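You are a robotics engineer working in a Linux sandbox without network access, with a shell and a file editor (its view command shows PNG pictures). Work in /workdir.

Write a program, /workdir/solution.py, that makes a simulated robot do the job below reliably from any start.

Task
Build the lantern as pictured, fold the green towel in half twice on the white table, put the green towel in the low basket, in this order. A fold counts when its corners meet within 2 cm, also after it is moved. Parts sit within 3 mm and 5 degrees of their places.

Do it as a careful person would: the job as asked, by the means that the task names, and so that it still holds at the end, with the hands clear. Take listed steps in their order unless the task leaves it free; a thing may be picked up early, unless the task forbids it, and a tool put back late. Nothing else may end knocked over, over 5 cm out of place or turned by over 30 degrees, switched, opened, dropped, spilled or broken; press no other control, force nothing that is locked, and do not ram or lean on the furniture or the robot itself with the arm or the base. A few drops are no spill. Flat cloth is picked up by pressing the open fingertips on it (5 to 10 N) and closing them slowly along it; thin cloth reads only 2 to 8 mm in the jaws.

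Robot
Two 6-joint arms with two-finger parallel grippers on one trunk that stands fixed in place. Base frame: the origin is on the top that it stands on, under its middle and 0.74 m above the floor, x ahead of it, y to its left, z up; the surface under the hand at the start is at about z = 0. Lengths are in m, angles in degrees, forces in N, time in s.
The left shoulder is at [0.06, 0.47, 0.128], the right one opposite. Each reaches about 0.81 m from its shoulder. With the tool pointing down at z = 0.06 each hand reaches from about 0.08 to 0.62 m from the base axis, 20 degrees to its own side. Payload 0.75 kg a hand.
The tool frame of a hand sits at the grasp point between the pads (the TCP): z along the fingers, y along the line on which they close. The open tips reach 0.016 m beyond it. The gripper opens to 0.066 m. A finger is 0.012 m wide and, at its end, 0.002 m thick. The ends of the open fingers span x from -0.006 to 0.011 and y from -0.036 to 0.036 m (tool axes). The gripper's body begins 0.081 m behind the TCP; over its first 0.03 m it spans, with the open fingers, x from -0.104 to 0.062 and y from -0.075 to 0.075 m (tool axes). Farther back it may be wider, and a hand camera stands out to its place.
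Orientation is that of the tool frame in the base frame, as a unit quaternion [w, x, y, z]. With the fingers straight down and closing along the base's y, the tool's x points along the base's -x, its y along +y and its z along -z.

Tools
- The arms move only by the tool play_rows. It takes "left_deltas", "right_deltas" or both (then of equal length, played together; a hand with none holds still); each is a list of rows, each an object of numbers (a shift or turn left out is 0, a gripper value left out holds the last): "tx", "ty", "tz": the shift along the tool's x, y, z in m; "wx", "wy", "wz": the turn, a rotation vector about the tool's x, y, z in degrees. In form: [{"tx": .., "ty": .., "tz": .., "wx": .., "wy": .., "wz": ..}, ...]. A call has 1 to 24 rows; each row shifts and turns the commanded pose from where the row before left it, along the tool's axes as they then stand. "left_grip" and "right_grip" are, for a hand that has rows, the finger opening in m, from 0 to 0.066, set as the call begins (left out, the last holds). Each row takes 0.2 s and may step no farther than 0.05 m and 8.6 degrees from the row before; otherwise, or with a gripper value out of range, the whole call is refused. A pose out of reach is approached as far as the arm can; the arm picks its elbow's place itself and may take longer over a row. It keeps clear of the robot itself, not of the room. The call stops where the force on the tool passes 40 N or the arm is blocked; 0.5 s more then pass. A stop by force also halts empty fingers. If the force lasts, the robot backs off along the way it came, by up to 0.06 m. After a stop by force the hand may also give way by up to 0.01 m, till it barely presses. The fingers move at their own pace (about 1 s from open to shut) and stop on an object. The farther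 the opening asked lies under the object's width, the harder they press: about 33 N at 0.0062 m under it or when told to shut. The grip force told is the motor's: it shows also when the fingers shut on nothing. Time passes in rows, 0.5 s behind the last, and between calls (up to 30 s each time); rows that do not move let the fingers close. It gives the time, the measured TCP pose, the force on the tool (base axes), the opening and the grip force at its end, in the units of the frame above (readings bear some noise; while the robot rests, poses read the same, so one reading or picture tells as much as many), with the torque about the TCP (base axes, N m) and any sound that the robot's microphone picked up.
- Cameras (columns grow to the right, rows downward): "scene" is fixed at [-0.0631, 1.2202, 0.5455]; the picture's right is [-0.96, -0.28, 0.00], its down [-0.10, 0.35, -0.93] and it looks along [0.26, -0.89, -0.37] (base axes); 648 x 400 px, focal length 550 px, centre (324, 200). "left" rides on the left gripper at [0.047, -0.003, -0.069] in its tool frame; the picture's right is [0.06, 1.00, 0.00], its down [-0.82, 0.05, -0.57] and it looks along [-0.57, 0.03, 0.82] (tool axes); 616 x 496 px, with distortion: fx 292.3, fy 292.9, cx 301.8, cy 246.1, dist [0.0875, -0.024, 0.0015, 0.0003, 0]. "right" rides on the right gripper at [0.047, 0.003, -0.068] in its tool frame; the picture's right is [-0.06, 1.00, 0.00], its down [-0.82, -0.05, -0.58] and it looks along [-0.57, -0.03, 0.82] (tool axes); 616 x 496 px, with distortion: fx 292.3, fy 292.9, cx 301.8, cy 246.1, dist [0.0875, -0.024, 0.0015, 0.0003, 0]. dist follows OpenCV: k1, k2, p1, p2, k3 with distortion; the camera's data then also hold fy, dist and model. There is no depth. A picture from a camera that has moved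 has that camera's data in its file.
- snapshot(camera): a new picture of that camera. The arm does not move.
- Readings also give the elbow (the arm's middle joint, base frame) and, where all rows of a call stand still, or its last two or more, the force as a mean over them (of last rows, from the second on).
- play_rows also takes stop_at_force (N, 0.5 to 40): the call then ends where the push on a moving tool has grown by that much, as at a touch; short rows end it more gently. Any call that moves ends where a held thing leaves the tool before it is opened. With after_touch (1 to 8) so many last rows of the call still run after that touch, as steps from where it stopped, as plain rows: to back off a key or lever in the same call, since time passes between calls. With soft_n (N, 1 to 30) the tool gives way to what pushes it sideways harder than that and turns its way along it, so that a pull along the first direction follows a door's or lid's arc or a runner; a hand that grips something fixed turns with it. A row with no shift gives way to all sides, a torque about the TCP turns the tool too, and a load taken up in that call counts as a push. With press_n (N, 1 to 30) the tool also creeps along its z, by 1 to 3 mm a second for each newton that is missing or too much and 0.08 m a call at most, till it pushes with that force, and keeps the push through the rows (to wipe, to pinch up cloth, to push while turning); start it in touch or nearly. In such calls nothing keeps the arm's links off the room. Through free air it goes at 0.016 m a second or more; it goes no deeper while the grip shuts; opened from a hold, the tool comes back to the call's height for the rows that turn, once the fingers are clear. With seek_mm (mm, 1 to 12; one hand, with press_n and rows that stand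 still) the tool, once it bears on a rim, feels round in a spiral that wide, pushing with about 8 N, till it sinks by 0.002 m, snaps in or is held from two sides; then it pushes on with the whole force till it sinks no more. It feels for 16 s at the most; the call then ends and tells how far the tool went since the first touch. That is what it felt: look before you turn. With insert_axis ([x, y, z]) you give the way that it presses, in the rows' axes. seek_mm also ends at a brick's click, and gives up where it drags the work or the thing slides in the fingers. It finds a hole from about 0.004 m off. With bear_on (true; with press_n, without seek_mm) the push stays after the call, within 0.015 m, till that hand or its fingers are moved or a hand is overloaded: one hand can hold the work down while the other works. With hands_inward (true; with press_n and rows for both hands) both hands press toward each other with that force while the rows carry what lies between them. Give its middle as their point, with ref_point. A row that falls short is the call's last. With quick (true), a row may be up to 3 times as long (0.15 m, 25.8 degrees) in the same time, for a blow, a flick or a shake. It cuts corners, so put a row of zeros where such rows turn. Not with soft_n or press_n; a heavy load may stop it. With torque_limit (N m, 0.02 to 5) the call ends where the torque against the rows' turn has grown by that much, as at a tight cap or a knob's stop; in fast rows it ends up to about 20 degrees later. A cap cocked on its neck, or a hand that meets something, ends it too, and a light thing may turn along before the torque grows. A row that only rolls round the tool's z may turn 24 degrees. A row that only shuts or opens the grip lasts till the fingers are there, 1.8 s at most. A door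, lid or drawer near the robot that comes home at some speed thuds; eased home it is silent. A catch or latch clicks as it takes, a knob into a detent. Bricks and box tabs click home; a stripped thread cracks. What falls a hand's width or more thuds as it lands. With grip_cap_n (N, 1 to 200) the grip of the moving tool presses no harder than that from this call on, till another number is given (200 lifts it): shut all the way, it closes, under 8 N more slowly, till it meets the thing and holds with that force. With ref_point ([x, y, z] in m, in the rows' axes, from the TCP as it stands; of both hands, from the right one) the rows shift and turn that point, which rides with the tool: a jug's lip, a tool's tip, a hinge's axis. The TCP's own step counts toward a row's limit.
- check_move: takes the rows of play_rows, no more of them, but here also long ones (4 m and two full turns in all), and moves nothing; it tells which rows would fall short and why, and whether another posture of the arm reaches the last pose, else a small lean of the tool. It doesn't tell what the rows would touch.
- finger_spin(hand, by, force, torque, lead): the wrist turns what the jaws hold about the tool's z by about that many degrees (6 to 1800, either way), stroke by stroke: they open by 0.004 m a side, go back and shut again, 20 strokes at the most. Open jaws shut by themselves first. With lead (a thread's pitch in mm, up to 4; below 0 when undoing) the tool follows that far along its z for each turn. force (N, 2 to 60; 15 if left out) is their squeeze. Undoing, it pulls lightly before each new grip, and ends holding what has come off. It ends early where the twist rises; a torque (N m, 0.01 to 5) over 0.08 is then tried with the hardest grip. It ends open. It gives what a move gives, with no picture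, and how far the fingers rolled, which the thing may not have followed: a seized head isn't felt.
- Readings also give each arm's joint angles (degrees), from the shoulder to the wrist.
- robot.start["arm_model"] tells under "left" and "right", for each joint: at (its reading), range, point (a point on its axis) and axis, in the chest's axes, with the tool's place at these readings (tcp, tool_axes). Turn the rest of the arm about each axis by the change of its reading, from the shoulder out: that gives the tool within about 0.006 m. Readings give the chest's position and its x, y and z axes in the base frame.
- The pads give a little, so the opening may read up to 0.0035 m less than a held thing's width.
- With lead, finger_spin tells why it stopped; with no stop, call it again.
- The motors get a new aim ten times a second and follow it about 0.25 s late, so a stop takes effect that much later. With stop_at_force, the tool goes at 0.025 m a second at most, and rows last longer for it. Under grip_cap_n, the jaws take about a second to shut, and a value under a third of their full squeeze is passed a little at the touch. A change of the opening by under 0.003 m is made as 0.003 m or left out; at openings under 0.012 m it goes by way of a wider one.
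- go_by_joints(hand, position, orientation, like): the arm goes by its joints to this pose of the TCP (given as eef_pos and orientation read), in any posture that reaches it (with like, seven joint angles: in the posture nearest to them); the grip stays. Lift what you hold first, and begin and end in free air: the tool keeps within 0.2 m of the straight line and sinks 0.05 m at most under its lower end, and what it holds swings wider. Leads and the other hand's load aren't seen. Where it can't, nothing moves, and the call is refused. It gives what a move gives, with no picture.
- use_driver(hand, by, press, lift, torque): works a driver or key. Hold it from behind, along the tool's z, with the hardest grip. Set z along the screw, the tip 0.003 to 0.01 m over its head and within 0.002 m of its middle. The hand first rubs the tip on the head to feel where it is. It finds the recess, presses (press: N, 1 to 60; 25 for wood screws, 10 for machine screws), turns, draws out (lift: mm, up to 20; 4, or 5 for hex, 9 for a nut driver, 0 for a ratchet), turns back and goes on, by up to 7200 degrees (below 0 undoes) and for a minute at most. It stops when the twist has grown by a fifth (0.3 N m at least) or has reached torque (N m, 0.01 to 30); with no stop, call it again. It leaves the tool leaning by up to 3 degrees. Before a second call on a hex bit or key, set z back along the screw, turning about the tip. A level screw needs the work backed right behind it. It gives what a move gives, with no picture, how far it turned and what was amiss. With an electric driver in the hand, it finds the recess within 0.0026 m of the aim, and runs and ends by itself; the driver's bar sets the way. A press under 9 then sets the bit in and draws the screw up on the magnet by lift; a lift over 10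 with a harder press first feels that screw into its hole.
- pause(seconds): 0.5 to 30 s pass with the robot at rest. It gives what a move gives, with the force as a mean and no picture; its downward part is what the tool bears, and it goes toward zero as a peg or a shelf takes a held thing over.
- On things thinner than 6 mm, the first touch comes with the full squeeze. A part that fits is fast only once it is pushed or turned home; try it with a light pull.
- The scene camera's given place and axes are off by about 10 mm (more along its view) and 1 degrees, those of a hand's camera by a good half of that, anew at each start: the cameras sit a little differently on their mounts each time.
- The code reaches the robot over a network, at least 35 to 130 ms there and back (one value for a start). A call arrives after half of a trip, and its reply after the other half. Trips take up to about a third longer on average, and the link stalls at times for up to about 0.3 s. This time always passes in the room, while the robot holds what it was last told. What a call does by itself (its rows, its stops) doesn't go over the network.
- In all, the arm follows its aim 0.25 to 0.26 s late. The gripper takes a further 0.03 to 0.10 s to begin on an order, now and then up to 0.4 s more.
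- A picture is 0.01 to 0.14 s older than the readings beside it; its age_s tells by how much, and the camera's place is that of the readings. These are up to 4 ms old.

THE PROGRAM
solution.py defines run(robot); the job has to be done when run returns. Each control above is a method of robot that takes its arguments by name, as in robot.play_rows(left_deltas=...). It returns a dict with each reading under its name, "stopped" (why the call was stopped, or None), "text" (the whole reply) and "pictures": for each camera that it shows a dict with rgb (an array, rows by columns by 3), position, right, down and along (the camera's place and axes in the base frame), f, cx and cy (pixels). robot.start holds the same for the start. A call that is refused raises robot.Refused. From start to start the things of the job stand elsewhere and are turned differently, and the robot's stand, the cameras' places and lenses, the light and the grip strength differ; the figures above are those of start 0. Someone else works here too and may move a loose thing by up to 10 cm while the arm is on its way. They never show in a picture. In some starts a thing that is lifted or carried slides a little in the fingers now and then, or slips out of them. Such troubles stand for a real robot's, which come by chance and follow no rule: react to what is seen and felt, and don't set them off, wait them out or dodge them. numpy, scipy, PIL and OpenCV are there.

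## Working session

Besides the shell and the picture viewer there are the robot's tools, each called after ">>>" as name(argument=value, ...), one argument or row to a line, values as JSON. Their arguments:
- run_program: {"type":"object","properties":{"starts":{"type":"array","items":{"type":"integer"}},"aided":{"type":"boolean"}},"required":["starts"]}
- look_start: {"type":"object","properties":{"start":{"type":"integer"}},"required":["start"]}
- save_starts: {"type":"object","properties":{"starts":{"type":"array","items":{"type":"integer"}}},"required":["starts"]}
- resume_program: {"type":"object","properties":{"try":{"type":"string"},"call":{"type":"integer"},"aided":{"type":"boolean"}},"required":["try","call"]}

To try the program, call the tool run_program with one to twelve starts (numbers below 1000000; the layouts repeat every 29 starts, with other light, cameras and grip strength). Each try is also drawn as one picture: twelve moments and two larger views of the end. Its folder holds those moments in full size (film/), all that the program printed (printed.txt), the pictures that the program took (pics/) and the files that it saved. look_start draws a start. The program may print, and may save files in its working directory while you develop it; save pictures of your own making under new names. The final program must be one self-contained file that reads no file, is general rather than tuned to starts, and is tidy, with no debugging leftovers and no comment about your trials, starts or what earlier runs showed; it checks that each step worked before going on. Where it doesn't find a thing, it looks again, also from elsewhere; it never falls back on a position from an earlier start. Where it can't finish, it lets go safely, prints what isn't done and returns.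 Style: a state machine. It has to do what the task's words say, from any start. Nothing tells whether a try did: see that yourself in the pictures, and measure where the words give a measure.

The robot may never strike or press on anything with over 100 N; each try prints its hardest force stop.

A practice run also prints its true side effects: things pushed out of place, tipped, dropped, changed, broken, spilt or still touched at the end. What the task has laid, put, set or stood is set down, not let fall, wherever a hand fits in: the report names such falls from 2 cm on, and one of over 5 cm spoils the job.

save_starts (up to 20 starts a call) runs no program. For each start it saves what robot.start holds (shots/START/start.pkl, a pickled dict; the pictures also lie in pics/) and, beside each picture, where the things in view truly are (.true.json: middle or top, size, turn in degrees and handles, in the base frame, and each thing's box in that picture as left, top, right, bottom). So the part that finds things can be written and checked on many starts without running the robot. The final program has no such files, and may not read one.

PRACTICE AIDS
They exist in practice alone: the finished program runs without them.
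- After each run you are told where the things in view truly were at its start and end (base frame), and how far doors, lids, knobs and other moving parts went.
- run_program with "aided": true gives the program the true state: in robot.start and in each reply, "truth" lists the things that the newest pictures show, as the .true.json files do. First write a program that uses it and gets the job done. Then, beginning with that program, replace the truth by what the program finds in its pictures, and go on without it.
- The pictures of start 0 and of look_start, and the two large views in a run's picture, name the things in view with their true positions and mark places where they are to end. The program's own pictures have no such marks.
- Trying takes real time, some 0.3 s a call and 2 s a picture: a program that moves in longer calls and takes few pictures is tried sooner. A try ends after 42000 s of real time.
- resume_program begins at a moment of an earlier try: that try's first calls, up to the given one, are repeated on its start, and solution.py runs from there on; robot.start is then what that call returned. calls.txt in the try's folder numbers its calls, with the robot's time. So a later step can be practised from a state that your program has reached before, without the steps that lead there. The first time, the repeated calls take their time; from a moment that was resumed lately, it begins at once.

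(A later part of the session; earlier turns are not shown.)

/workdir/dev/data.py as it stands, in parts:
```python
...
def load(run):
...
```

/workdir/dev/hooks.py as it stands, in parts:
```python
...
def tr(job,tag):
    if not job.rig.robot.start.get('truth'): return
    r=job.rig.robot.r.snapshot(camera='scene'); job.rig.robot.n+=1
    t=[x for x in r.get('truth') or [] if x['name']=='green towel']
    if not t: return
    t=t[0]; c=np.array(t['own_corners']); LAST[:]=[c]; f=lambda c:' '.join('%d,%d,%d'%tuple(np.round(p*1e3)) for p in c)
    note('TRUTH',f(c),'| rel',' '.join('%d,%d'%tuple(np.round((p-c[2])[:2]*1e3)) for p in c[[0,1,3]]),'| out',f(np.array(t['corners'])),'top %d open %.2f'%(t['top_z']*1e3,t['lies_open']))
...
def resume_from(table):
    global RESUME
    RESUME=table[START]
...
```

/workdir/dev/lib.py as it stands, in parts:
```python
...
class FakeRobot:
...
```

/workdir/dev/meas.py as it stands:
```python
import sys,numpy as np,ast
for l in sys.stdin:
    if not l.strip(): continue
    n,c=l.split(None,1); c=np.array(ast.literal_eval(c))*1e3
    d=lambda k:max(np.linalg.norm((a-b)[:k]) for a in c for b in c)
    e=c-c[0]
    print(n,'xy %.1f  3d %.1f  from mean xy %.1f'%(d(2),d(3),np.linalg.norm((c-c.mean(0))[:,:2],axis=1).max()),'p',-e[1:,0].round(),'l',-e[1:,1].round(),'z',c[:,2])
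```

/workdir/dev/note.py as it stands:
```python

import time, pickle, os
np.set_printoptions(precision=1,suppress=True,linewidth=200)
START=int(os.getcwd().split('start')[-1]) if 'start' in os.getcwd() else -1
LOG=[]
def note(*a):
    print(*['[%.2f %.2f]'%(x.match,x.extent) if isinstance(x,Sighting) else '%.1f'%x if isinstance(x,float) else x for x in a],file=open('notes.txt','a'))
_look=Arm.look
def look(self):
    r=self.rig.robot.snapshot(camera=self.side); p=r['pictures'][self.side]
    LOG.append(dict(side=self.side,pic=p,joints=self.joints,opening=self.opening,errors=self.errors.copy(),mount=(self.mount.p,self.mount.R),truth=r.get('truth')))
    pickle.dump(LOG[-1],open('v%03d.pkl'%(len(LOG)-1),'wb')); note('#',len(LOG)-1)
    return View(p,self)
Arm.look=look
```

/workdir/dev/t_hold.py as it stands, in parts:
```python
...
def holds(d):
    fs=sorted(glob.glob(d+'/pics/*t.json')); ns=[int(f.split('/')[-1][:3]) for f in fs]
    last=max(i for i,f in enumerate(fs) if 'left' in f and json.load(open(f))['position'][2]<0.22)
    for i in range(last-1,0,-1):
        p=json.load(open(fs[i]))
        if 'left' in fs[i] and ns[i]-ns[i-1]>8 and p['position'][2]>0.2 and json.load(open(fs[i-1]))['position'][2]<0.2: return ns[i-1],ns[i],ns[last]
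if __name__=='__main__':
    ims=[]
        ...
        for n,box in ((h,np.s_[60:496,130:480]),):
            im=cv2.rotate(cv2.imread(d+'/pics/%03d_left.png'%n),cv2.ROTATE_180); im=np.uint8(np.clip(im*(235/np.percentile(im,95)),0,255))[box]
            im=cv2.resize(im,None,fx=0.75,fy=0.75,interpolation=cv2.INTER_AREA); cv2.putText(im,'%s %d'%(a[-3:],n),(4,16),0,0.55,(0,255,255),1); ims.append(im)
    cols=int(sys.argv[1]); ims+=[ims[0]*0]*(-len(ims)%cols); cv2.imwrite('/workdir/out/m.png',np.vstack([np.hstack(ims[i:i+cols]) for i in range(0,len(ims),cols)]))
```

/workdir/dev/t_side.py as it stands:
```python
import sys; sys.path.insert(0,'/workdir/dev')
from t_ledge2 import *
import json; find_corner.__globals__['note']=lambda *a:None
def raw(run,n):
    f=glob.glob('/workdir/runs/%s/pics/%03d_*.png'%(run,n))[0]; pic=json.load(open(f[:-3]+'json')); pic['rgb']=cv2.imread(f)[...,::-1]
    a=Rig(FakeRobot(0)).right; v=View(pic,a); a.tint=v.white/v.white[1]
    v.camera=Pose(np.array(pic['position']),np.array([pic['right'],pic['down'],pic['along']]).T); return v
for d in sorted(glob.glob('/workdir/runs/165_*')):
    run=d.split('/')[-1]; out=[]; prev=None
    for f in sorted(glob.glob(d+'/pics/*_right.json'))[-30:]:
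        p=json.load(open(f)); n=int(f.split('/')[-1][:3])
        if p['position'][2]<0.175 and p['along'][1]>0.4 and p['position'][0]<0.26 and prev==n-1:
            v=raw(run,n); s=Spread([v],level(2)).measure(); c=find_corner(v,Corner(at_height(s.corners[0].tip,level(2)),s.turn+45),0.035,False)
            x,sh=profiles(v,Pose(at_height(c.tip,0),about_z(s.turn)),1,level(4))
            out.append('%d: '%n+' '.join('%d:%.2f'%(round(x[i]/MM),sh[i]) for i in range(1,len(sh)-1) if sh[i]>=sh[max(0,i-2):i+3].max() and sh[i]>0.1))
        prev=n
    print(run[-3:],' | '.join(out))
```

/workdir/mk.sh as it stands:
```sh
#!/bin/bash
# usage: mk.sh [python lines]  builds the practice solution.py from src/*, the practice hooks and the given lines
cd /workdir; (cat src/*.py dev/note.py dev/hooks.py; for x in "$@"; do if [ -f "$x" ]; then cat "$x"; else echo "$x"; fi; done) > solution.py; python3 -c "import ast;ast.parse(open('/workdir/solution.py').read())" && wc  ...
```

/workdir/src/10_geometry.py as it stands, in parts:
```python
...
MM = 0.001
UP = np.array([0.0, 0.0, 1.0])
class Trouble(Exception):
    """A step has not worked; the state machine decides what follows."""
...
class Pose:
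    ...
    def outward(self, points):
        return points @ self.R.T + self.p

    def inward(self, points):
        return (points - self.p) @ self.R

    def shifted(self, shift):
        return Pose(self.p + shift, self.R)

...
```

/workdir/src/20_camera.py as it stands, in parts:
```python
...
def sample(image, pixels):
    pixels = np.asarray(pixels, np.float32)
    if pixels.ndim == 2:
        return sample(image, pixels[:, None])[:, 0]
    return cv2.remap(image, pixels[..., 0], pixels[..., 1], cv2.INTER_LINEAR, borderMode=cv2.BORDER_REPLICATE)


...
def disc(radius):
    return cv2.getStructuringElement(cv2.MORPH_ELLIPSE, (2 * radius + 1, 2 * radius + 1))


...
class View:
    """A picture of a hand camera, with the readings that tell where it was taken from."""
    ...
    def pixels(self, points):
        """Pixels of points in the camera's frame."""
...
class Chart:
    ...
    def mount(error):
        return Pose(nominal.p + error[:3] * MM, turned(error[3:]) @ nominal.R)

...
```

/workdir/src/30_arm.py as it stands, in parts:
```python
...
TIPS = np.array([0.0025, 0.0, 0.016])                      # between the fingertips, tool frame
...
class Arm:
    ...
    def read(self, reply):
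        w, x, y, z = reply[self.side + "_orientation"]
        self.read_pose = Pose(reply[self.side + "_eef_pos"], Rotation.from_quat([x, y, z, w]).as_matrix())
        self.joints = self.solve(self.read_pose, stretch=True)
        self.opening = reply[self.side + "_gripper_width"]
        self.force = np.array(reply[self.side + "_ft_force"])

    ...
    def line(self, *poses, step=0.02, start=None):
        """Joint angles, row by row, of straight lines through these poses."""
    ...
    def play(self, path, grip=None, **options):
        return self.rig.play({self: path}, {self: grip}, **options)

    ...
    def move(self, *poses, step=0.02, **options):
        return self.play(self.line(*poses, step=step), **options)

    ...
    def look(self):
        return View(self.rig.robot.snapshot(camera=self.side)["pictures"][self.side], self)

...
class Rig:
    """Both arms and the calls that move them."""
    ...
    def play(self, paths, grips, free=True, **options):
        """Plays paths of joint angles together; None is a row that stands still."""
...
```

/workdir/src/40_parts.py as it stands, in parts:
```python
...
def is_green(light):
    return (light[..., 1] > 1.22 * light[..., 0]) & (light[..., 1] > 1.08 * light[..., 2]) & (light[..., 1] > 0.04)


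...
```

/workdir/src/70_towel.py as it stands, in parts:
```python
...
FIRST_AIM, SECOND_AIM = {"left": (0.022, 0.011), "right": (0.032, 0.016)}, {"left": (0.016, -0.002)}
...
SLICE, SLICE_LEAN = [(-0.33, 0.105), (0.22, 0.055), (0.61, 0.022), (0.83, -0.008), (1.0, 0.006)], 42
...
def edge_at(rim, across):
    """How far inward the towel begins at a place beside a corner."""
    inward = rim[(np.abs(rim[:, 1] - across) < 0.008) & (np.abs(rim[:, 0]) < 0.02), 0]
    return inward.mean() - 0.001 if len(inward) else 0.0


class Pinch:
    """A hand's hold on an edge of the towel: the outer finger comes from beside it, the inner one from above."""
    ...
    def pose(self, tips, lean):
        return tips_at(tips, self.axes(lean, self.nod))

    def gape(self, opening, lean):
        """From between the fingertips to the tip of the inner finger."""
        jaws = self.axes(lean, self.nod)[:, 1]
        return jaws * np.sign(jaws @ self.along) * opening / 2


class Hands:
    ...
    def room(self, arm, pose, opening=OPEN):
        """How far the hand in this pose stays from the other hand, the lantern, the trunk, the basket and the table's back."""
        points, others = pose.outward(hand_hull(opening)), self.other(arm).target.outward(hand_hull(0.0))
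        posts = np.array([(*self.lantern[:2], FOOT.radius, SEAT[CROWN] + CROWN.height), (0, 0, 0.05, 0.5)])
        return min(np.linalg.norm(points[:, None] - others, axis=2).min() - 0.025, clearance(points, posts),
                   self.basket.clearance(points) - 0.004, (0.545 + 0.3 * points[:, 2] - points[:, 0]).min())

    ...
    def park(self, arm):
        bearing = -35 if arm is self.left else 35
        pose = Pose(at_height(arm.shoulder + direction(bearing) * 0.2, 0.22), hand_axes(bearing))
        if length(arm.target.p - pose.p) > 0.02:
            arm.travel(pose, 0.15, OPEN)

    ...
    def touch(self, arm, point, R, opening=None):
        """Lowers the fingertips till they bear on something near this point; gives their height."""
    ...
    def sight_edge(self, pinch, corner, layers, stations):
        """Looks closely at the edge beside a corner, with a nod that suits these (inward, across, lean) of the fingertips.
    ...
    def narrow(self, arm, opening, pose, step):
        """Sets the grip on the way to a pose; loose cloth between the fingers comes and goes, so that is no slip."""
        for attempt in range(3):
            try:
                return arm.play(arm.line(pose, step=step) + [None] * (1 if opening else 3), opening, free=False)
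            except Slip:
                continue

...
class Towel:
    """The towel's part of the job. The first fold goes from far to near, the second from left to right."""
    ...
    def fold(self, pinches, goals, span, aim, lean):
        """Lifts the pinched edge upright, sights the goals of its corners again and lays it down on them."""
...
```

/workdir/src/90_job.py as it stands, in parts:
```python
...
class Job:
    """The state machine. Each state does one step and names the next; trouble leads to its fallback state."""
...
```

```bash
cd /workdir && cat > dev/p_sl2.py <<'EOF'
# the second fold with a sliced hold
F2={283:322,286:305,290:372,291:366,292:357,293:323,294:290,295:304,296:315,297:303,298:356,299:379}
resume_from({s:('155_start%d'%s,n) for s,n in F2.items()})
V={'A':dict(skew=0,lean=42,close=[(0.035,42,0,0),(0.018,42,0,0),(0,42,0,0)]),
   'B':dict(skew=-20,lean=40,close=[(0.035,35,-12,0),(0.02,26,-4,0),(0,20,0,0.002)])}
def slice2(H,pinch,corner,skew,lean,close):
    arm,way=pinch.arm,[(share*pinch.depth,pinch.aside+beside*SHORT) for share,beside in SLICE]
    frame,rim=H.sight_edge(pinch,corner,2,[(x+0.02,y,lean) for x,y in way])
    places=[frame.outward(np.array([x+edge_at(rim,y),y,0])) for x,y in way]
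    def outer(place,opening=pinch.opening,lean=lean,skew=skew):
        q=Pinch(arm,pinch.inward+skew,pinch.facing); return q.pose(place+q.gape(opening,lean),lean)
    start=outer(places[0]); note('slice room',H.room(arm,start,pinch.opening)/MM,'lantern',H.lantern/MM)
    if H.room(arm,start,pinch.opening)<0.003: raise Trouble('no room')
    arm.play(arm.line(start.shifted(UP*0.025)),pinch.opening)
    table=UP*(H.touch(arm,start.outward(TIPS),start.R)-start.outward(TIPS)[2]-0.001)
    note("pinch",arm.side,"edge",np.array([edge_at(rim,y) for x,y in way])/MM,"touch",table[2]/MM+1,arm.force)
    arm.move(*(outer(place+table) for place in places),step=0.005,free=False)
    note('sliced',(arm.tips-outer(places[-1]+table).outward(TIPS))/MM,arm.force,arm.joints); arm.look(); tr(H,'')
    for opening,le,sk,lift in close:
        H.narrow(arm,opening,outer(places[-1]+table+UP*lift,opening or 0.007,le,sk),0.005)
    note('closed',arm.force,arm.joints)
def fold_twice(self):
    near_right,_,_,near_left=self.spread.corners; tr(self,'')
    pinch=Pinch(self.left,self.spread.turn-90,90,ASIDE,DEPTH)
    self.hands.park(self.right); note('variant',VAR[START])
    slice2(self.hands,pinch,near_left,**V[VAR[START]])
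    self.fold([pinch],[near_right],self.spread.width,SECOND_AIM,LANDING)
Towel.fold_twice=fold_twice
Job.even_end=Job.slide_towel=lambda job:None
SHORT,ASIDE,DEPTH,LANDING=0.85,0.05,0.04,10
BAIL=1
VAR={298:'A',297:'B',295:'B',290:'A'}
EOF
./mk.sh dev/p_sl2.py
```

```text
2370 solution.py
```

>>> resume_program(
  try="155_start298",
  call=356,
  aided=true,
)

```text
start 298: the program ran to its end; ended at 613 s after 12 calls; force stops 1, the hardest at 49 N; side effects: fresh towel is still touched; picture: runs/168_start298/film.png
truly, at the start (base frame, m): lantern foot middle [0.117, 0.14, 0.015], turned 4.0 degrees; lantern cup middle [0.349, 0.216, 0.007], turned -60.0 degrees; lantern tealight middle [0.499, 0.31, 0.009], turned -14.0 degrees; lantern glass middle [0.501, 0.219, 0.035], turned 113.0 degrees; lantern band middle [0.291, 0.386, 0.008], turned 102.0 degrees; lantern crown middle [0.021, 0.237, 0.013], turned -83.0 degrees; green towel middle [0.343, -0.126, 0.004], its own corners [[0.21, -0.36, 0.003], [0.351, -0.235, 0.008], [0.461, 0.116, 0.003], [0.374, -0.067, 0.008]], 81% lying open; white table top [0.35, -0.1, 0.0], turned -90.0 degrees; low basket top [0.459, -0.453, 0.004], turned -87.0 degrees; leaflet middle [0.638, -0.085, 0.133], turned -92.0 degrees; low basket middle [0.459, -0.453, 0.034], turned -87.0 degrees; laundry powder box middle [0.7, 0.25, 0.118], turned -90.0 degrees
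truly, at the end (base frame, m): lantern foot middle [0.409, 0.424, 0.015], turned 74.0 degrees; lantern glass middle [0.409, 0.425, 0.059], turned 135.0 degrees; lantern band middle [0.409, 0.425, 0.032], turned 107.0 degrees; lantern crown middle [0.409, 0.425, 0.1], turned 16.0 degrees; green towel middle [0.254, 0.05, 0.007], its own corners [[0.197, -0.172, 0.003], [0.195, -0.182, 0.007], [0.163, 0.251, 0.011], [0.166, 0.26, 0.004]], 50% lying open; white table top [0.35, -0.1, 0.0], turned -90.0 degrees; low basket middle [0.459, -0.453, 0.034], turned -87.0 degrees; parts bin middle [0.395, -0.66, 0.063], turned -90.0 degrees
fold_twice: stopped in row 6 (left hand): the force on the tool passed its limit at 49 N (the readings are from after the stop)
```

>>> resume_program(
  try="155_start297",
  call=303,
  aided=true,
)

```text
start 297: the program ran to its end; ended at 490 s after 4 calls; force stops 0; side effects: none; picture: runs/169_start297/film.png
truly, at the start (base frame, m): lantern foot middle [0.139, 0.131, 0.015], turned 148.0 degrees; lantern cup middle [0.267, 0.408, 0.007], turned -86.0 degrees; lantern tealight middle [0.35, 0.235, 0.009], turned -60.0 degrees; lantern glass middle [0.539, 0.197, 0.035], turned 154.0 degrees; lantern band middle [0.445, 0.315, 0.008], turned 156.0 degrees; lantern crown middle [0.174, 0.343, 0.013], turned 86.0 degrees; green towel middle [0.371, -0.112, 0.004], its own corners [[0.237, -0.346, 0.003], [0.378, -0.221, 0.008], [0.489, 0.13, 0.003], [0.402, -0.053, 0.008]], 81% lying open; white table top [0.35, -0.1, 0.0], turned -90.0 degrees; low basket top [0.407, -0.45, 0.004], turned -89.0 degrees; leaflet middle [0.653, -0.1, 0.133], turned -87.0 degrees; low basket middle [0.407, -0.45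, 0.034], turned -89.0 degrees; laundry powder box middle [0.7, 0.25, 0.118], turned -90.0 degrees; fabric softener middle [0.7, -0.45, 0.132], turned -90.0 degrees
truly, at the end (base frame, m): lantern foot middle [0.379, 0.42, 0.015], turned -141.0 degrees; lantern glass middle [0.38, 0.421, 0.059], turned 174.0 degrees; lantern band middle [0.381, 0.421, 0.032], turned 171.0 degrees; lantern crown middle [0.379, 0.422, 0.1], turned 127.0 degrees; green towel middle [0.255, 0.058, 0.007], its own corners [[0.188, -0.167, 0.003], [0.182, -0.175, 0.013], [0.187, 0.278, 0.011], [0.194, 0.287, 0.003]], 53% lying open; white table top [0.35, -0.1, 0.0], turned -90.0 degrees; low basket top [0.407, -0.45, 0.004], turned -89.0 degrees; low basket middle [0.407, -0.45, 0.034], turned -89.0 degrees; parts bin middle [0.395, -0.66, 0.063], turned -90.0 degrees
fold_twice: no room
```

```bash
cd /workdir; for d in runs/168* runs/169*; do echo $d; grep -v -E "^(#|corner)" $d/notes.txt | tr -s ' ' | cut -c1-150; done
```

```text
runs/168_start298
== fold_twice call 356 real 0
TRUTH 197,-172,3 195,-182,7 186,272,11 191,282,3 | rel 11,-444 9,-454 5,10 | out 191,282,3 195,-182,7 339,-168,6 327,288,22 top 24 open 0.52
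variant A
slice room 5.1 lantern [403.5 428.9 -0.1]
pinch left edge [-6.3 -5.7 -2.7 -0.3 -1.2] touch 1.0 [-3.8 3.6 12.6]
STOPPED 368 stopped in row 6 (left hand): the force on the tool passed its limit at 49 N (the readings are from after the stop); the commanded pose is
TROUBLE stopped in row 6 (left hand): the force on the tool passed its limit at 49 N (the readings are from after the stop)
== end let_go call 368 real 28
runs/169_start297
== fold_twice call 303 real 0
TRUTH 188,-167,3 182,-175,13 187,278,11 194,287,3 | rel 1,-445 -5,-453 7,9 | out 194,287,3 182,-175,13 329,-167,10 328,289,22 top 23 open 0.53
variant B
slice room -14.8 lantern [380.2 418.4 0.5]
TROUBLE no room
== end let_go call 307 real 4
```

```bash
cd /workdir && for f in flaps flapx f2a; do echo "--- $f"; cut -c1-240 dev/$f.py | head -30; done; ls out | head -50 | tr '\n' ' '
```

```text
--- flaps
import glob,re,sys
rows=[]
for d in sorted(sum([glob.glob('/workdir/runs/%s*'%a) for a in sys.argv[1:]],[])):
    try: L=open(d+'/notes.txt').read().split('\n')
    except: continue
    st=''; tk=[]; way=''; cor=''; cw=''
    for l in L:
        l=re.sub(' +',' ',l).replace('[ ','[').replace(' ]',']')
        if l.startswith('=='): st=l.split()[1]; tk=[]
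        elif st=='open_flap':
            if l.startswith('way'): way=' '.join(l.split()[3:])
            elif l.startswith('corner'): cor=re.findall(r'\[.*?\]',l)[0]
            elif l.startswith('take'): tk.append(l)
            elif l.startswith('carried'): cw=l.split()[-1]
            elif l.startswith('TRUTH') and tk:
                t=tk[-1].split(); rows.append((d.split('/')[-1][:3],d[-3:],t[1][0],cor,'way',way,'n',len(tk),'touch',t[3],'shut',t[7],'w',t[-1],cw,'top',l.split('top ')[1]))
for r in rows: print(*r)
--- flapx
def alike(before,after,spot):
    chart=Chart(spot-0.01,spot+0.01,0.0005); out=[]
    for v in (before,after):
        g,b,val=cloth_from_above(v,chart,level(1)); out.append((blurred(b,1)-blurred(b,5),val.mean()))
    return '%.2f'%cv2.matchTemplate(out[0][0],out[1][0][4:-4,4:-4],cv2.TM_CCOEFF_NORMED).max() if min(out[0][1],out[1][1])>0.8 else '-'
def take(self, arm, corner, below=0):
  for inset,skew,side,h in VARS:
    R = about_z(skew)@self.way_to(arm, corner)
    self.reach(arm, tips_at(corner.inset(INSET) + UP * 0.05, R))
    corner = find_corner(arm.look(), corner, 0.04)
    if corner is None: break
    place = corner.inset(inset)+direction(corner.inward+90)*side
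    under = self.touch(arm, at_height(place, LAYER), R, CORNER_OPENING)
    self.settle(arm, at_height(place, under + 0.02), R, CORNER_OPENING)
    arm.move(tips_at(at_height(place, under+h + 0.0005), R), step=0.002, free=False)
    if arm.tips[2] > under+h + 0.0005: arm.move(arm.target.shifted(UP * (under+h - arm.tips[2])), step=0.0015, free=False)
    at=arm.tips[2]-under; before=arm.look(); arm.hold_still(5, grip=0); w=arm.opening
    self.narrow(arm,0,arm.target.shifted(UP*0.025),0.005); v=arm.look(); 
    note('LIFT',arm.side,inset/MM,skew,side/MM,'touch',under/MM,'at',at/MM,'w',w/MM,arm.opening/MM,*[alike(before,v,place+R[:,0]*x+R[:,1]*y) for x,y in ((0.025,-0.045),(0.035,0),(0.025,0.045))])
    self.narrow(arm,0,arm.target.shifted(-UP*0.02),0.005); arm.hold_still(5,grip=CORNER_OPENING); arm.move(arm.target.shifted(UP*0.04))
  raise SystemExit
Hands.take=take
def _s(job):
    try: job.towel.open_flap()
    except SystemExit: pass
Job.open_flap=_s
VARS=[(0.018,25,0,0.0045),(0.018,0,0,0.0045),(0.018,-25,0,0.0045),(0.018,0,0.009,0.0045),(0.018,0,-0.009,0.0045),(0.026,0,0,0.0045)]
resume_from({**{s:('126_start%d'%s,c) for s,c in {253:187,255:184,259:196,256:170,263:208}.items()},248:('120_start248',192)})
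--- f2a
# the second fold with the truth told after every stop
_carry=Hands.carry; _release=Hands.release
JOB=[]
def carry(self,stops,summit,free=False):
    (arm,ss),=stops.items()
    for s in ss:
        _carry(self,{arm:[s]},0,free and s is ss[-1]); note('tips',arm.tips/MM); tr(JOB[0],'')
def release(self,*arms,opening=0.04,away=UP*0.05):
    self.rig.play({arm: [None] * 4 for arm in arms}, {arm: opening for arm in arms}, free=False); note('opened'); tr(JOB[0],'')
    for k in range(3):
        self.rig.play({arm: track(arm, [(arm.target.outward(TIPS) + away/3, arm.target.R, 2)]) for arm in arms}, {},free=False); tr(JOB[0],'')
Hands.carry=carry; Hands.release=release
PATCH=JOB.append
UNTIL='look_at_towel'
resume_from({253:('126_start253',304),254:('126_start254',380),255:('126_start255',295),256:('126_start256',288),257:('126_start257',321),259:('126_start259',316),260:('126_start260',368),261:('126_start261',337),262:('126_start262',342),26
006_start13_ms.pkl 006_start42_ms.pkl 006_start71_ms.pkl a.png c166.txt c167.txt f1.txt m.png m1.png m2.png mount.pkl o13.txt o42.txt o71.txt poses.pkl 
```

```bash
cd /workdir && cat out/c166.txt out/c167.txt | python3 dev/meas.py | cut -c1-110; cat > dev/t_hold2.py <<'EOF'
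exec(open('/workdir/dev/t_hold.py').read().split("if __name__")[0])
import ast
R={}
for b in (166,167):
    for l in open('/workdir/out/c%d.txt'%b):
        n,c=l.split(None,1); c=np.array(ast.literal_eval(c))*1e3; R['%d_start%s'%(b,n)]=-(c-c[0])[1:,0]
for s,p in {283:(9,5,10),286:(6,3,-5),290:(6,-3,-14),291:(8,1,-1),292:(8,4,-6),293:(12,14,1),294:(5,6,-3),295:(4,11,-13),296:(8,7,1),297:(4,8,-4),298:(5,24,16),299:(15,0,-4)}.items(): R['155_start%d'%s]=np.array(p)
if __name__=='__main__':
    ims=[]
    for r in sorted(R,key=lambda r:-R[r][1]):
        d='/workdir/runs/'+r; e,h,c=holds(d)
        if r[-3:]=='327': h=[int(f.split('/')[-1][:3]) for f in sorted(glob.glob(d+'/pics/*left.png')) if int(f.split('/')[-1][:3])>h][0]
        im=cv2.rotate(cv2.imread(d+'/pics/%03d_left.png'%h),cv2.ROTATE_180); im=np.uint8(np.clip(im*(235/np.percentile(im,95)),0,255))[60:496,160:420]
        im=cv2.resize(im,None,fx=0.6,fy=0.6,interpolation=cv2.INTER_AREA); cv2.putText(im,'%s %d,%d,%d'%(r[-3:],*np.round(R[r])),(4,16),0,0.5,(0,255,255),1); ims.append(im)
    cols=9; ims+=[ims[0]*0]*(-len(ims)%cols); cv2.imwrite('/workdir/out/m.png',np.vstack([np.hstack(ims[i:i+cols]) for i in range(0,len(ims),cols)]))
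EOF
python3 dev/t_hold2.py; cat runs/167_start327/printed.txt
```

```text
312 xy 18.4  3d 21.4  from mean xy 12.6 p [ 2. 13.  3.] l [-1. 13.  3.] z [ 7. 13.  8. 24.]
313 xy 10.6  3d 19.3  from mean xy 6.3 p [ 6.  3. -1.] l [ 1. -0. -7.] z [ 7. 12. 19. 25.]
314 xy 17.0  3d 21.6  from mean xy 10.5 p [ 6. 17.  4.] l [-3.  1. -3.] z [ 7. 12. 13. 28.]
315 xy 10.3  3d 20.1  from mean xy 5.4 p [ 2. -1. -3.] l [-3.  4.  6.] z [ 7. 13. 19. 26.]
316 xy 11.0  3d 28.7  from mean xy 6.2 p [11.  8.  5.] l [-1.  4.  4.] z [ 7. 26. 29. 35.]
317 xy 14.6  3d 17.7  from mean xy 9.2 p [ 5. 14.  4.] l [-1.  4. -3.] z [ 7. 12. 17. 24.]
318 xy 10.0  3d 20.2  from mean xy 6.1 p [ 7. -0. -3.] l [ 2. -0.  1.] z [ 7. 12. 20. 27.]
319 xy 13.0  3d 18.4  from mean xy 7.7 p [ 8. -1. -3.] l [ 4.  2. -3.] z [ 7. 11. 19. 24.]
320 xy 15.1  3d 19.6  from mean xy 9.2 p [ 7.  5. -3.] l [-3. 12.  4.] z [ 7. 12. 19. 26.]
321 xy 12.7  3d 22.5  from mean xy 7.4 p [ 9.  7. -0.] l [-9. -8. -8.] z [ 7. 16. 22. 28.]
322 xy 8.1  3d 22.6  from mean xy 4.6 p [ 4.  2. -4.] l [-4. -1. -3.] z [ 7. 13. 23. 29.]
323 xy 21.3  3d 23.1  from mean xy 11.5 p [16. 16.  9.] l [-0. 14.  7.] z [ 7. 12. 16. 27.]
324 xy 9.8  3d 18.9  from mean xy 5.6 p [7. 9. 2.] l [-1. -4. -8.] z [ 7. 12. 18. 24.]
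325 xy 13.9  3d 20.4  from mean xy 7.6 p [ 8. 11.  1.] l [ 7.  4. -5.] z [ 7.  9. 17. 24.]
326 xy 54.0  3d 54.0  from mean xy 33.0 p [30. 54. 48.] l [-0.  1.  1.] z [44. 34. 42. 65.]
327 xy 32.3  3d 35.6  from mean xy 16.3 p [  8. -15. -23.] l [ 5. -1. -4.] z [ 7. 11. 20. 26.]
328 xy 14.2  3d 22.4  from mean xy 8.0 p [ 6.  6. -5.] l [-3. 10.  6.] z [ 7. 12. 20. 28.]
329 xy 20.0  3d 27.8  from mean xy 12.5 p [20.  7.  3.] l [ 1. -0. -0.] z [14. 16. 27. 38.]
330 xy 13.9  3d 21.2  from mean xy 7.6 p [ 8.  1. -5.] l [6. 5. 1.] z [ 7.  9. 19. 25.]
331 xy 20.6  3d 29.4  from mean xy 13.9 p [13. -3. -7.] l [12.  3.  7.] z [ 7.  7. 20. 28.]
332 xy 20.6  3d 22.8  from mean xy 10.6 p [ 6. 20. 13.] l [-7. -5. -5.] z [ 7. 12. 16. 25.]
333 xy 19.1  3d 26.7  from mean xy 10.5 p [13.  7.  3.] l [14. 13.  8.] z [10.  7. 24. 31.]
340 xy 20.2  3d 21.1  from mean xy 10.4 p [10. 19. 12.] l [ 1.  7. -0.] z [ 7. 11. 13. 23.]
352 xy 26.2  3d 77.6  from mean xy 13.8 p [-17.  -6.  -5.] l [-20. -13.  -9.] z [ 9. 82. 78. 85.]
survey: some of the lantern's parts are not in sight
place_foot: stopped in row 4 (left hand): the held thing left the tool
place_foot: the foot has been moved
pick_part: the tealight has been moved
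pick_part: the fingers have missed the band
pick_part: the fingers have missed the band
pick_part: the fingers have missed the band
pick_part: stopped in row 5 (left hand): the held thing left the tool
Not done: the corners of the towel are not seen to meet
```

View /workdir/out/m.png

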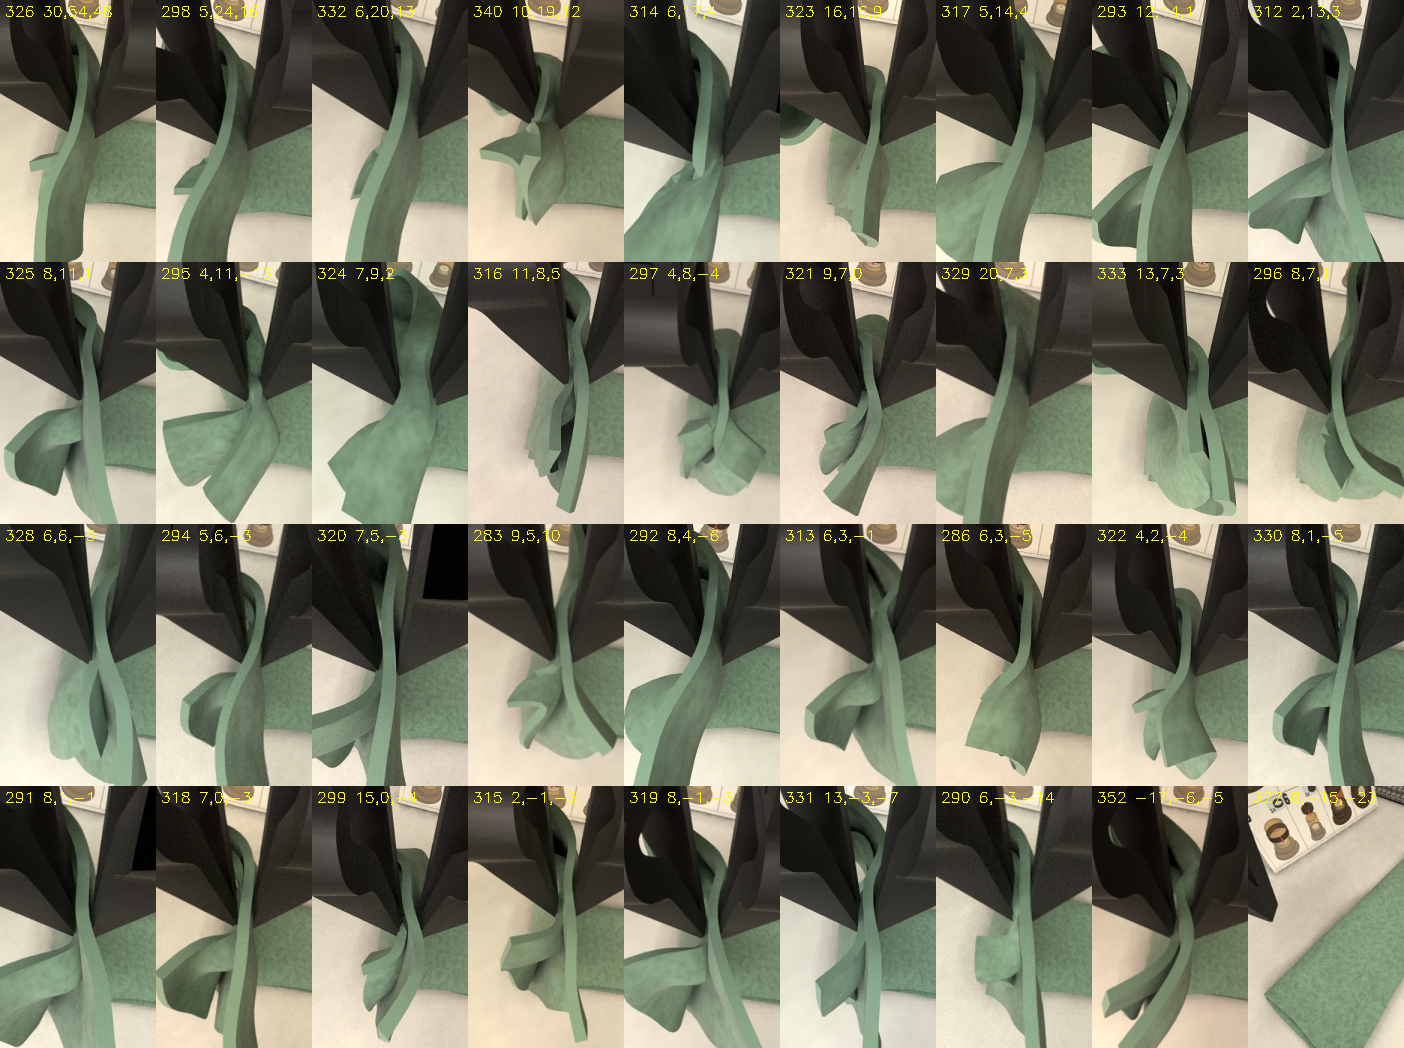

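```bash
cd /workdir && sed -n '/^class View/,/^def /p' src/20_camera.py | head -70; grep -n -A4 "def is_green" src/*.py | cut -d- -f3-; python3 - <<'EOF'
import glob,json
for f in sorted(glob.glob('/workdir/runs/167_start327/pics/*t.json'))[-62:-25]:
    p=json.load(open(f)); print(f.split('/')[-1][:5],round(p['position'][2]*1e3),end='; ')
EOF
```

```text
class View:
    """A picture of a hand camera, with the readings that tell where it was taken from."""

    def __init__(self, picture, arm):
        self.arm, self.joints, self.opening = arm, arm.joints, arm.opening
        self.focal = np.array([picture["f"], picture["fy"]])
        self.centre = np.array([picture["cx"], picture["cy"]]) - 0.5
        self.lens = np.array(picture["dist"], float)
        self.light = blurred((picture["rgb"].astype(np.float32) / 255) ** 2.2, 0.7)
        self.height, self.width = self.light.shape[:2]
        self.white = np.median(self.light[self.light[..., 1] >= np.percentile(self.light[..., 1], 85)], axis=0)
        self.light /= self.white
        coolness = np.clip(blurred((self.light[..., 2] + 0.03) / (self.light[..., 0] + 0.03), 0.7), 0.6, 1.05) ** 3
        self.channels = np.dstack([self.light, coolness])
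        self.place()

    def place(self):
        """Takes the camera's pose and the fingers' outline from the arm's present calibration."""
        self.tool = self.arm.true_pose(self.joints)
        self.camera = self.tool * self.arm.mount
        far, _, near = FINGER_EDGES
        outline = np.array([far[0] + (far[0] - far[1]) * 0.6, far[1], near[0] + [-1, -4.5, 3], near[1],
                            near[1] + [4, 15, -6], near[1] + [4, 70, -6], [-20, 70, -50]])
        outline = np.vstack([np.linspace(a, b, 8) for a, b in zip(outline, np.roll(outline, -1, 0))])
        fingers = np.zeros((self.height, self.width), np.uint8)
        for side in (1, -1):
            points = self.arm.mount.inward(finger_points(outline, side, self.opening))
            cv2.fillPoly(fingers, [np.int32(self.pixels(points))], 1)
        self.clear = 1 - cv2.dilate(fingers, disc(5)).astype(np.float32)
        self.clear[:3] = self.clear[-3:] = self.clear[:, :3] = self.clear[:, -3:] = 0

    def pixels(self, points):
        """Pixels of points in the camera's frame."""
        depth = np.maximum(points[..., 2], 1e-3)
        x, y = np.clip(points[..., 0] / depth, -4, 4), np.clip(points[..., 1] / depth, -4, 4)
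        k1, k2, p1, p2, k3 = self.lens
        r2 = np.minimum(x * x + y * y, 2.2)
        gain = 1 + r2 * (k1 + r2 * (k2 + r2 * k3))
        bent = [x * gain + 2 * p1 * x * y + p2 * (r2 + 2 * x * x), y * gain + p1 * (r2 + 2 * y * y) + 2 * p2 * x * y]
        return np.stack(bent, -1) * self.focal + self.centre

    def project(self, points):
        return self.pixels(self.camera.inward(points))

    def shows(self, pixels):
        return sample(self.clear, pixels) > 0.99

    def from_above(self, chart, z=0.0):
        """The picture laid on the level z as a chart, and where that is valid."""
        pixels = self.project(chart.points(z))
        return sample(self.light, pixels), self.shows(pixels)


class Chart:
    """A grid on the table; rows run along x, columns along y."""

    def __init__(self, low, high, step):
        self.low, self.step = np.array(low[:2], float), step
        self.shape = tuple(np.ceil((np.array(high[:2]) - self.low) / step).astype(int))

    def points(self, z=0.0):
        xy = self.place(np.moveaxis(np.indices(self.shape), 0, -1))
        return np.dstack([xy, np.full(self.shape, z)])

    def place(self, cells):
        return self.low + np.asarray(cells) * self.step

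    def cell(self, points):
        return (np.asarray(points)[..., :2] - self.low) / self.step

src/40_parts.py:275:def is_green(light):
    return (light[..., 1] > 1.22 * light[..., 0]) & (light[..., 1] > 1.08 * light[..., 2]) & (light[..., 1] > 0.04)


class Ground:
328_l 226; 332_r 309; 334_r 311; 336_r 310; 339_l 329; 342_r 310; 344_r 309; 346_r 311; 349_r 142; 368_r 308; 371_l 330; 374_r 310; 376_r 139; 392_r 310; 396_l 329; 399_r 311; 414_l 331; 417_r 311; 419_r 164; 431_l 163; 443_r 198; 444_l 196; 450_l 330; 453_r 309; 457_l 328; 459_r 155; 461_l 174; 475_l 330; 477_l 329; 481_r 311; 484_l 163; 500_l 291; 506_l 326; 509_r 309; 513_l 220; 517_r 159; 518_r 159; 
```

```bash
cd /workdir && sed -i "s/\['position'\]\[2\]<0.22)/['position'][2]<0.225)/" dev/t_hold.py && sed -i "/r\[-3:\]=='327'/d" dev/t_hold2.py && cat > dev/t_hold3.py <<'EOF'
exec(open('/workdir/dev/t_hold2.py').read().split("if __name__=='__main__':\n    ims")[0])
def rawl(run,n):
    f=glob.glob('/workdir/runs/%s/pics/%03d_*.png'%(run,n))[0]; pic=json.load(open(f[:-3]+'json')); pic['rgb']=cv2.imread(f)[...,::-1]
    a=Rig(FakeRobot(0)).left; v=View(pic,a); a.tint=v.white/v.white[1]; v.pic=pic; return v
def feats(r):
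    e,h,c=holds('/workdir/runs/'+r); v=rawl(r,h); g=cv2.morphologyEx(np.uint8(is_green(v.light)),cv2.MORPH_OPEN,disc(2))
    out=[]
    for x in (0.026,0.034,0.042):
        ys=np.arange(-0.04,0.04,0.0005); P=np.c_[np.full(len(ys),x),ys,np.full(len(ys),0.0)]
        px=v.pixels(v.arm.mount.inward(P)); on=ys[sample(np.float32(g),px)>0.5]/MM
        out+=[-on.max(),-on.min()] if len(on) else [np.nan,np.nan]
    return np.array(out),px[len(ys)//2]
if __name__=='__main__':
    np.set_printoptions(precision=0,suppress=True,linewidth=200)
    for r in sorted(R,key=lambda r:-R[r][1]-R[r][2])+[d.split('/')[-1] for d in sorted(glob.glob('/workdir/runs/165*'))]:
        f,px=feats(r); print(r[-3:],R.get(r),f)
    print(px)
EOF
python3 dev/t_hold3.py; python3 dev/t_hold.py 7 167_327 165_300 165_301 165_302 165_303 165_304 165_305 165_306 165_307 165_308 165_309 165_310 165_311
```

```text
326 [30. 54. 48.] [-22.  39. -16.  39. -15.  -1.]
298 [ 5 24 16] [-20.  39. -24.  39. -20.  -3.]
332 [ 6. 20. 13.] [-14.  40. -16.  40. -14.   2.]
340 [10. 19. 12.] [-16.  40. -13.  40.  -6.  -5.]
323 [16. 16.  9.] [-15.  40. -13.  40.  -5.   5.]
314 [ 6. 17.  4.] [-11.  40. -18.  40. -22.   3.]
317 [ 5. 14.  4.] [-24.  40. -31.  40. -30.   2.]
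312 [ 2. 13.  3.] [-15.  40. -26.  40. -28.  12.]
283 [ 9  5 10] [-16.  40. -11.  40.  -9.  19.]
293 [12 14  1] [-15.  40. -24.  40. -28.   5.]
316 [11.  8.  5.] [-10.  40.  -8.  11.   0.   9.]
325 [ 8. 11.  1.] [-25.  40. -29.  40. -22.   8.]
324 [7. 9. 2.] [-16.  40. -22.  40. -19.   8.]
329 [20.  7.  3.] [-28.  40. -33.  40. -31.  -4.]
333 [13.  7.  3.] [-12.  40. -11.  40.  -6.  18.]
296 [8 7 1] [-13.  40. -13.  40. -10.  24.]
321 [ 9.  7. -0.] [-16.  40. -16.  40. -10.   1.]
297 [ 4  8 -4] [-11.  40.  -9.  40.  -2.  12.]
294 [ 5  6 -3] [-21.  40. -22.  40. -10.   7.]
313 [ 6.  3. -1.] [-18.  40. -21.  40. -10.  15.]
320 [ 7.  5. -3.] [-15.  40. -29.  40. -36.   1.]
328 [ 6.  6. -5.] [-12.  40. -13.  40. -11.  18.]
291 [ 8  1 -1] [-19.  40. -37.  40. -40.   9.]
322 [ 4.  2. -4.] [-12.  40. -11.  40. -10.  12.]
286 [ 6  3 -5] [-15.  40. -16.  40. -17.   5.]
292 [ 8  4 -6] [-31.  40. -30.  40. -25.  -3.]
295 [  4  11 -13] [-31.  40. -26.  40. -19.   5.]
318 [ 7. -0. -3.] [-26.  40. -31.  40. -25.   4.]
315 [ 2. -1. -3.] [-20.  40. -15.  40.  -1.  10.]
319 [ 8. -1. -3.] [-27.  40. -32.  40. -25.  12.]
330 [ 8.  1. -5.] [-17.  40. -21.  40. -16.  10.]
299 [15  0 -4] [-11.  40. -11.  40. -10.   4.]
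331 [13. -3. -7.] [-11.  40. -17.  40. -14.   5.]
352 [-17.  -6.  -5.] [-11.  40. -17.  40. -24.   2.]
290 [  6  -3 -14] [-18.  40. -16.  40.  -4.   7.]
327 [  8. -15. -23.] [-14.  40. -14.  40. -11.  12.]
300 None [-21.  40. -25.  40. -23.   6.]
301 None [-24.  40. -25.  40. -19.   1.]
302 None [-14.  40. -13.  40. -10.   8.]
303 None [-12.  40. -11.  40.  -5.   5.]
304 None [-13.  40. -13.  40. -12.  39.]
305 None [-14.  40. -12.  40.  -4.   3.]
306 None [-13.  40. -13.  40.   1.  15.]
307 None [-10.  40. -11.  40. -12.  15.]
308 None [-9. 40. -8. 40. -6. 11.]
309 None [-12.  40.  -8.  40.  -3.  -0.]
310 None [-17.  40. -17.  40. -14.  -0.]
311 None [-17.  40. -29.  40. -29.   4.]
[318.  66.]
```

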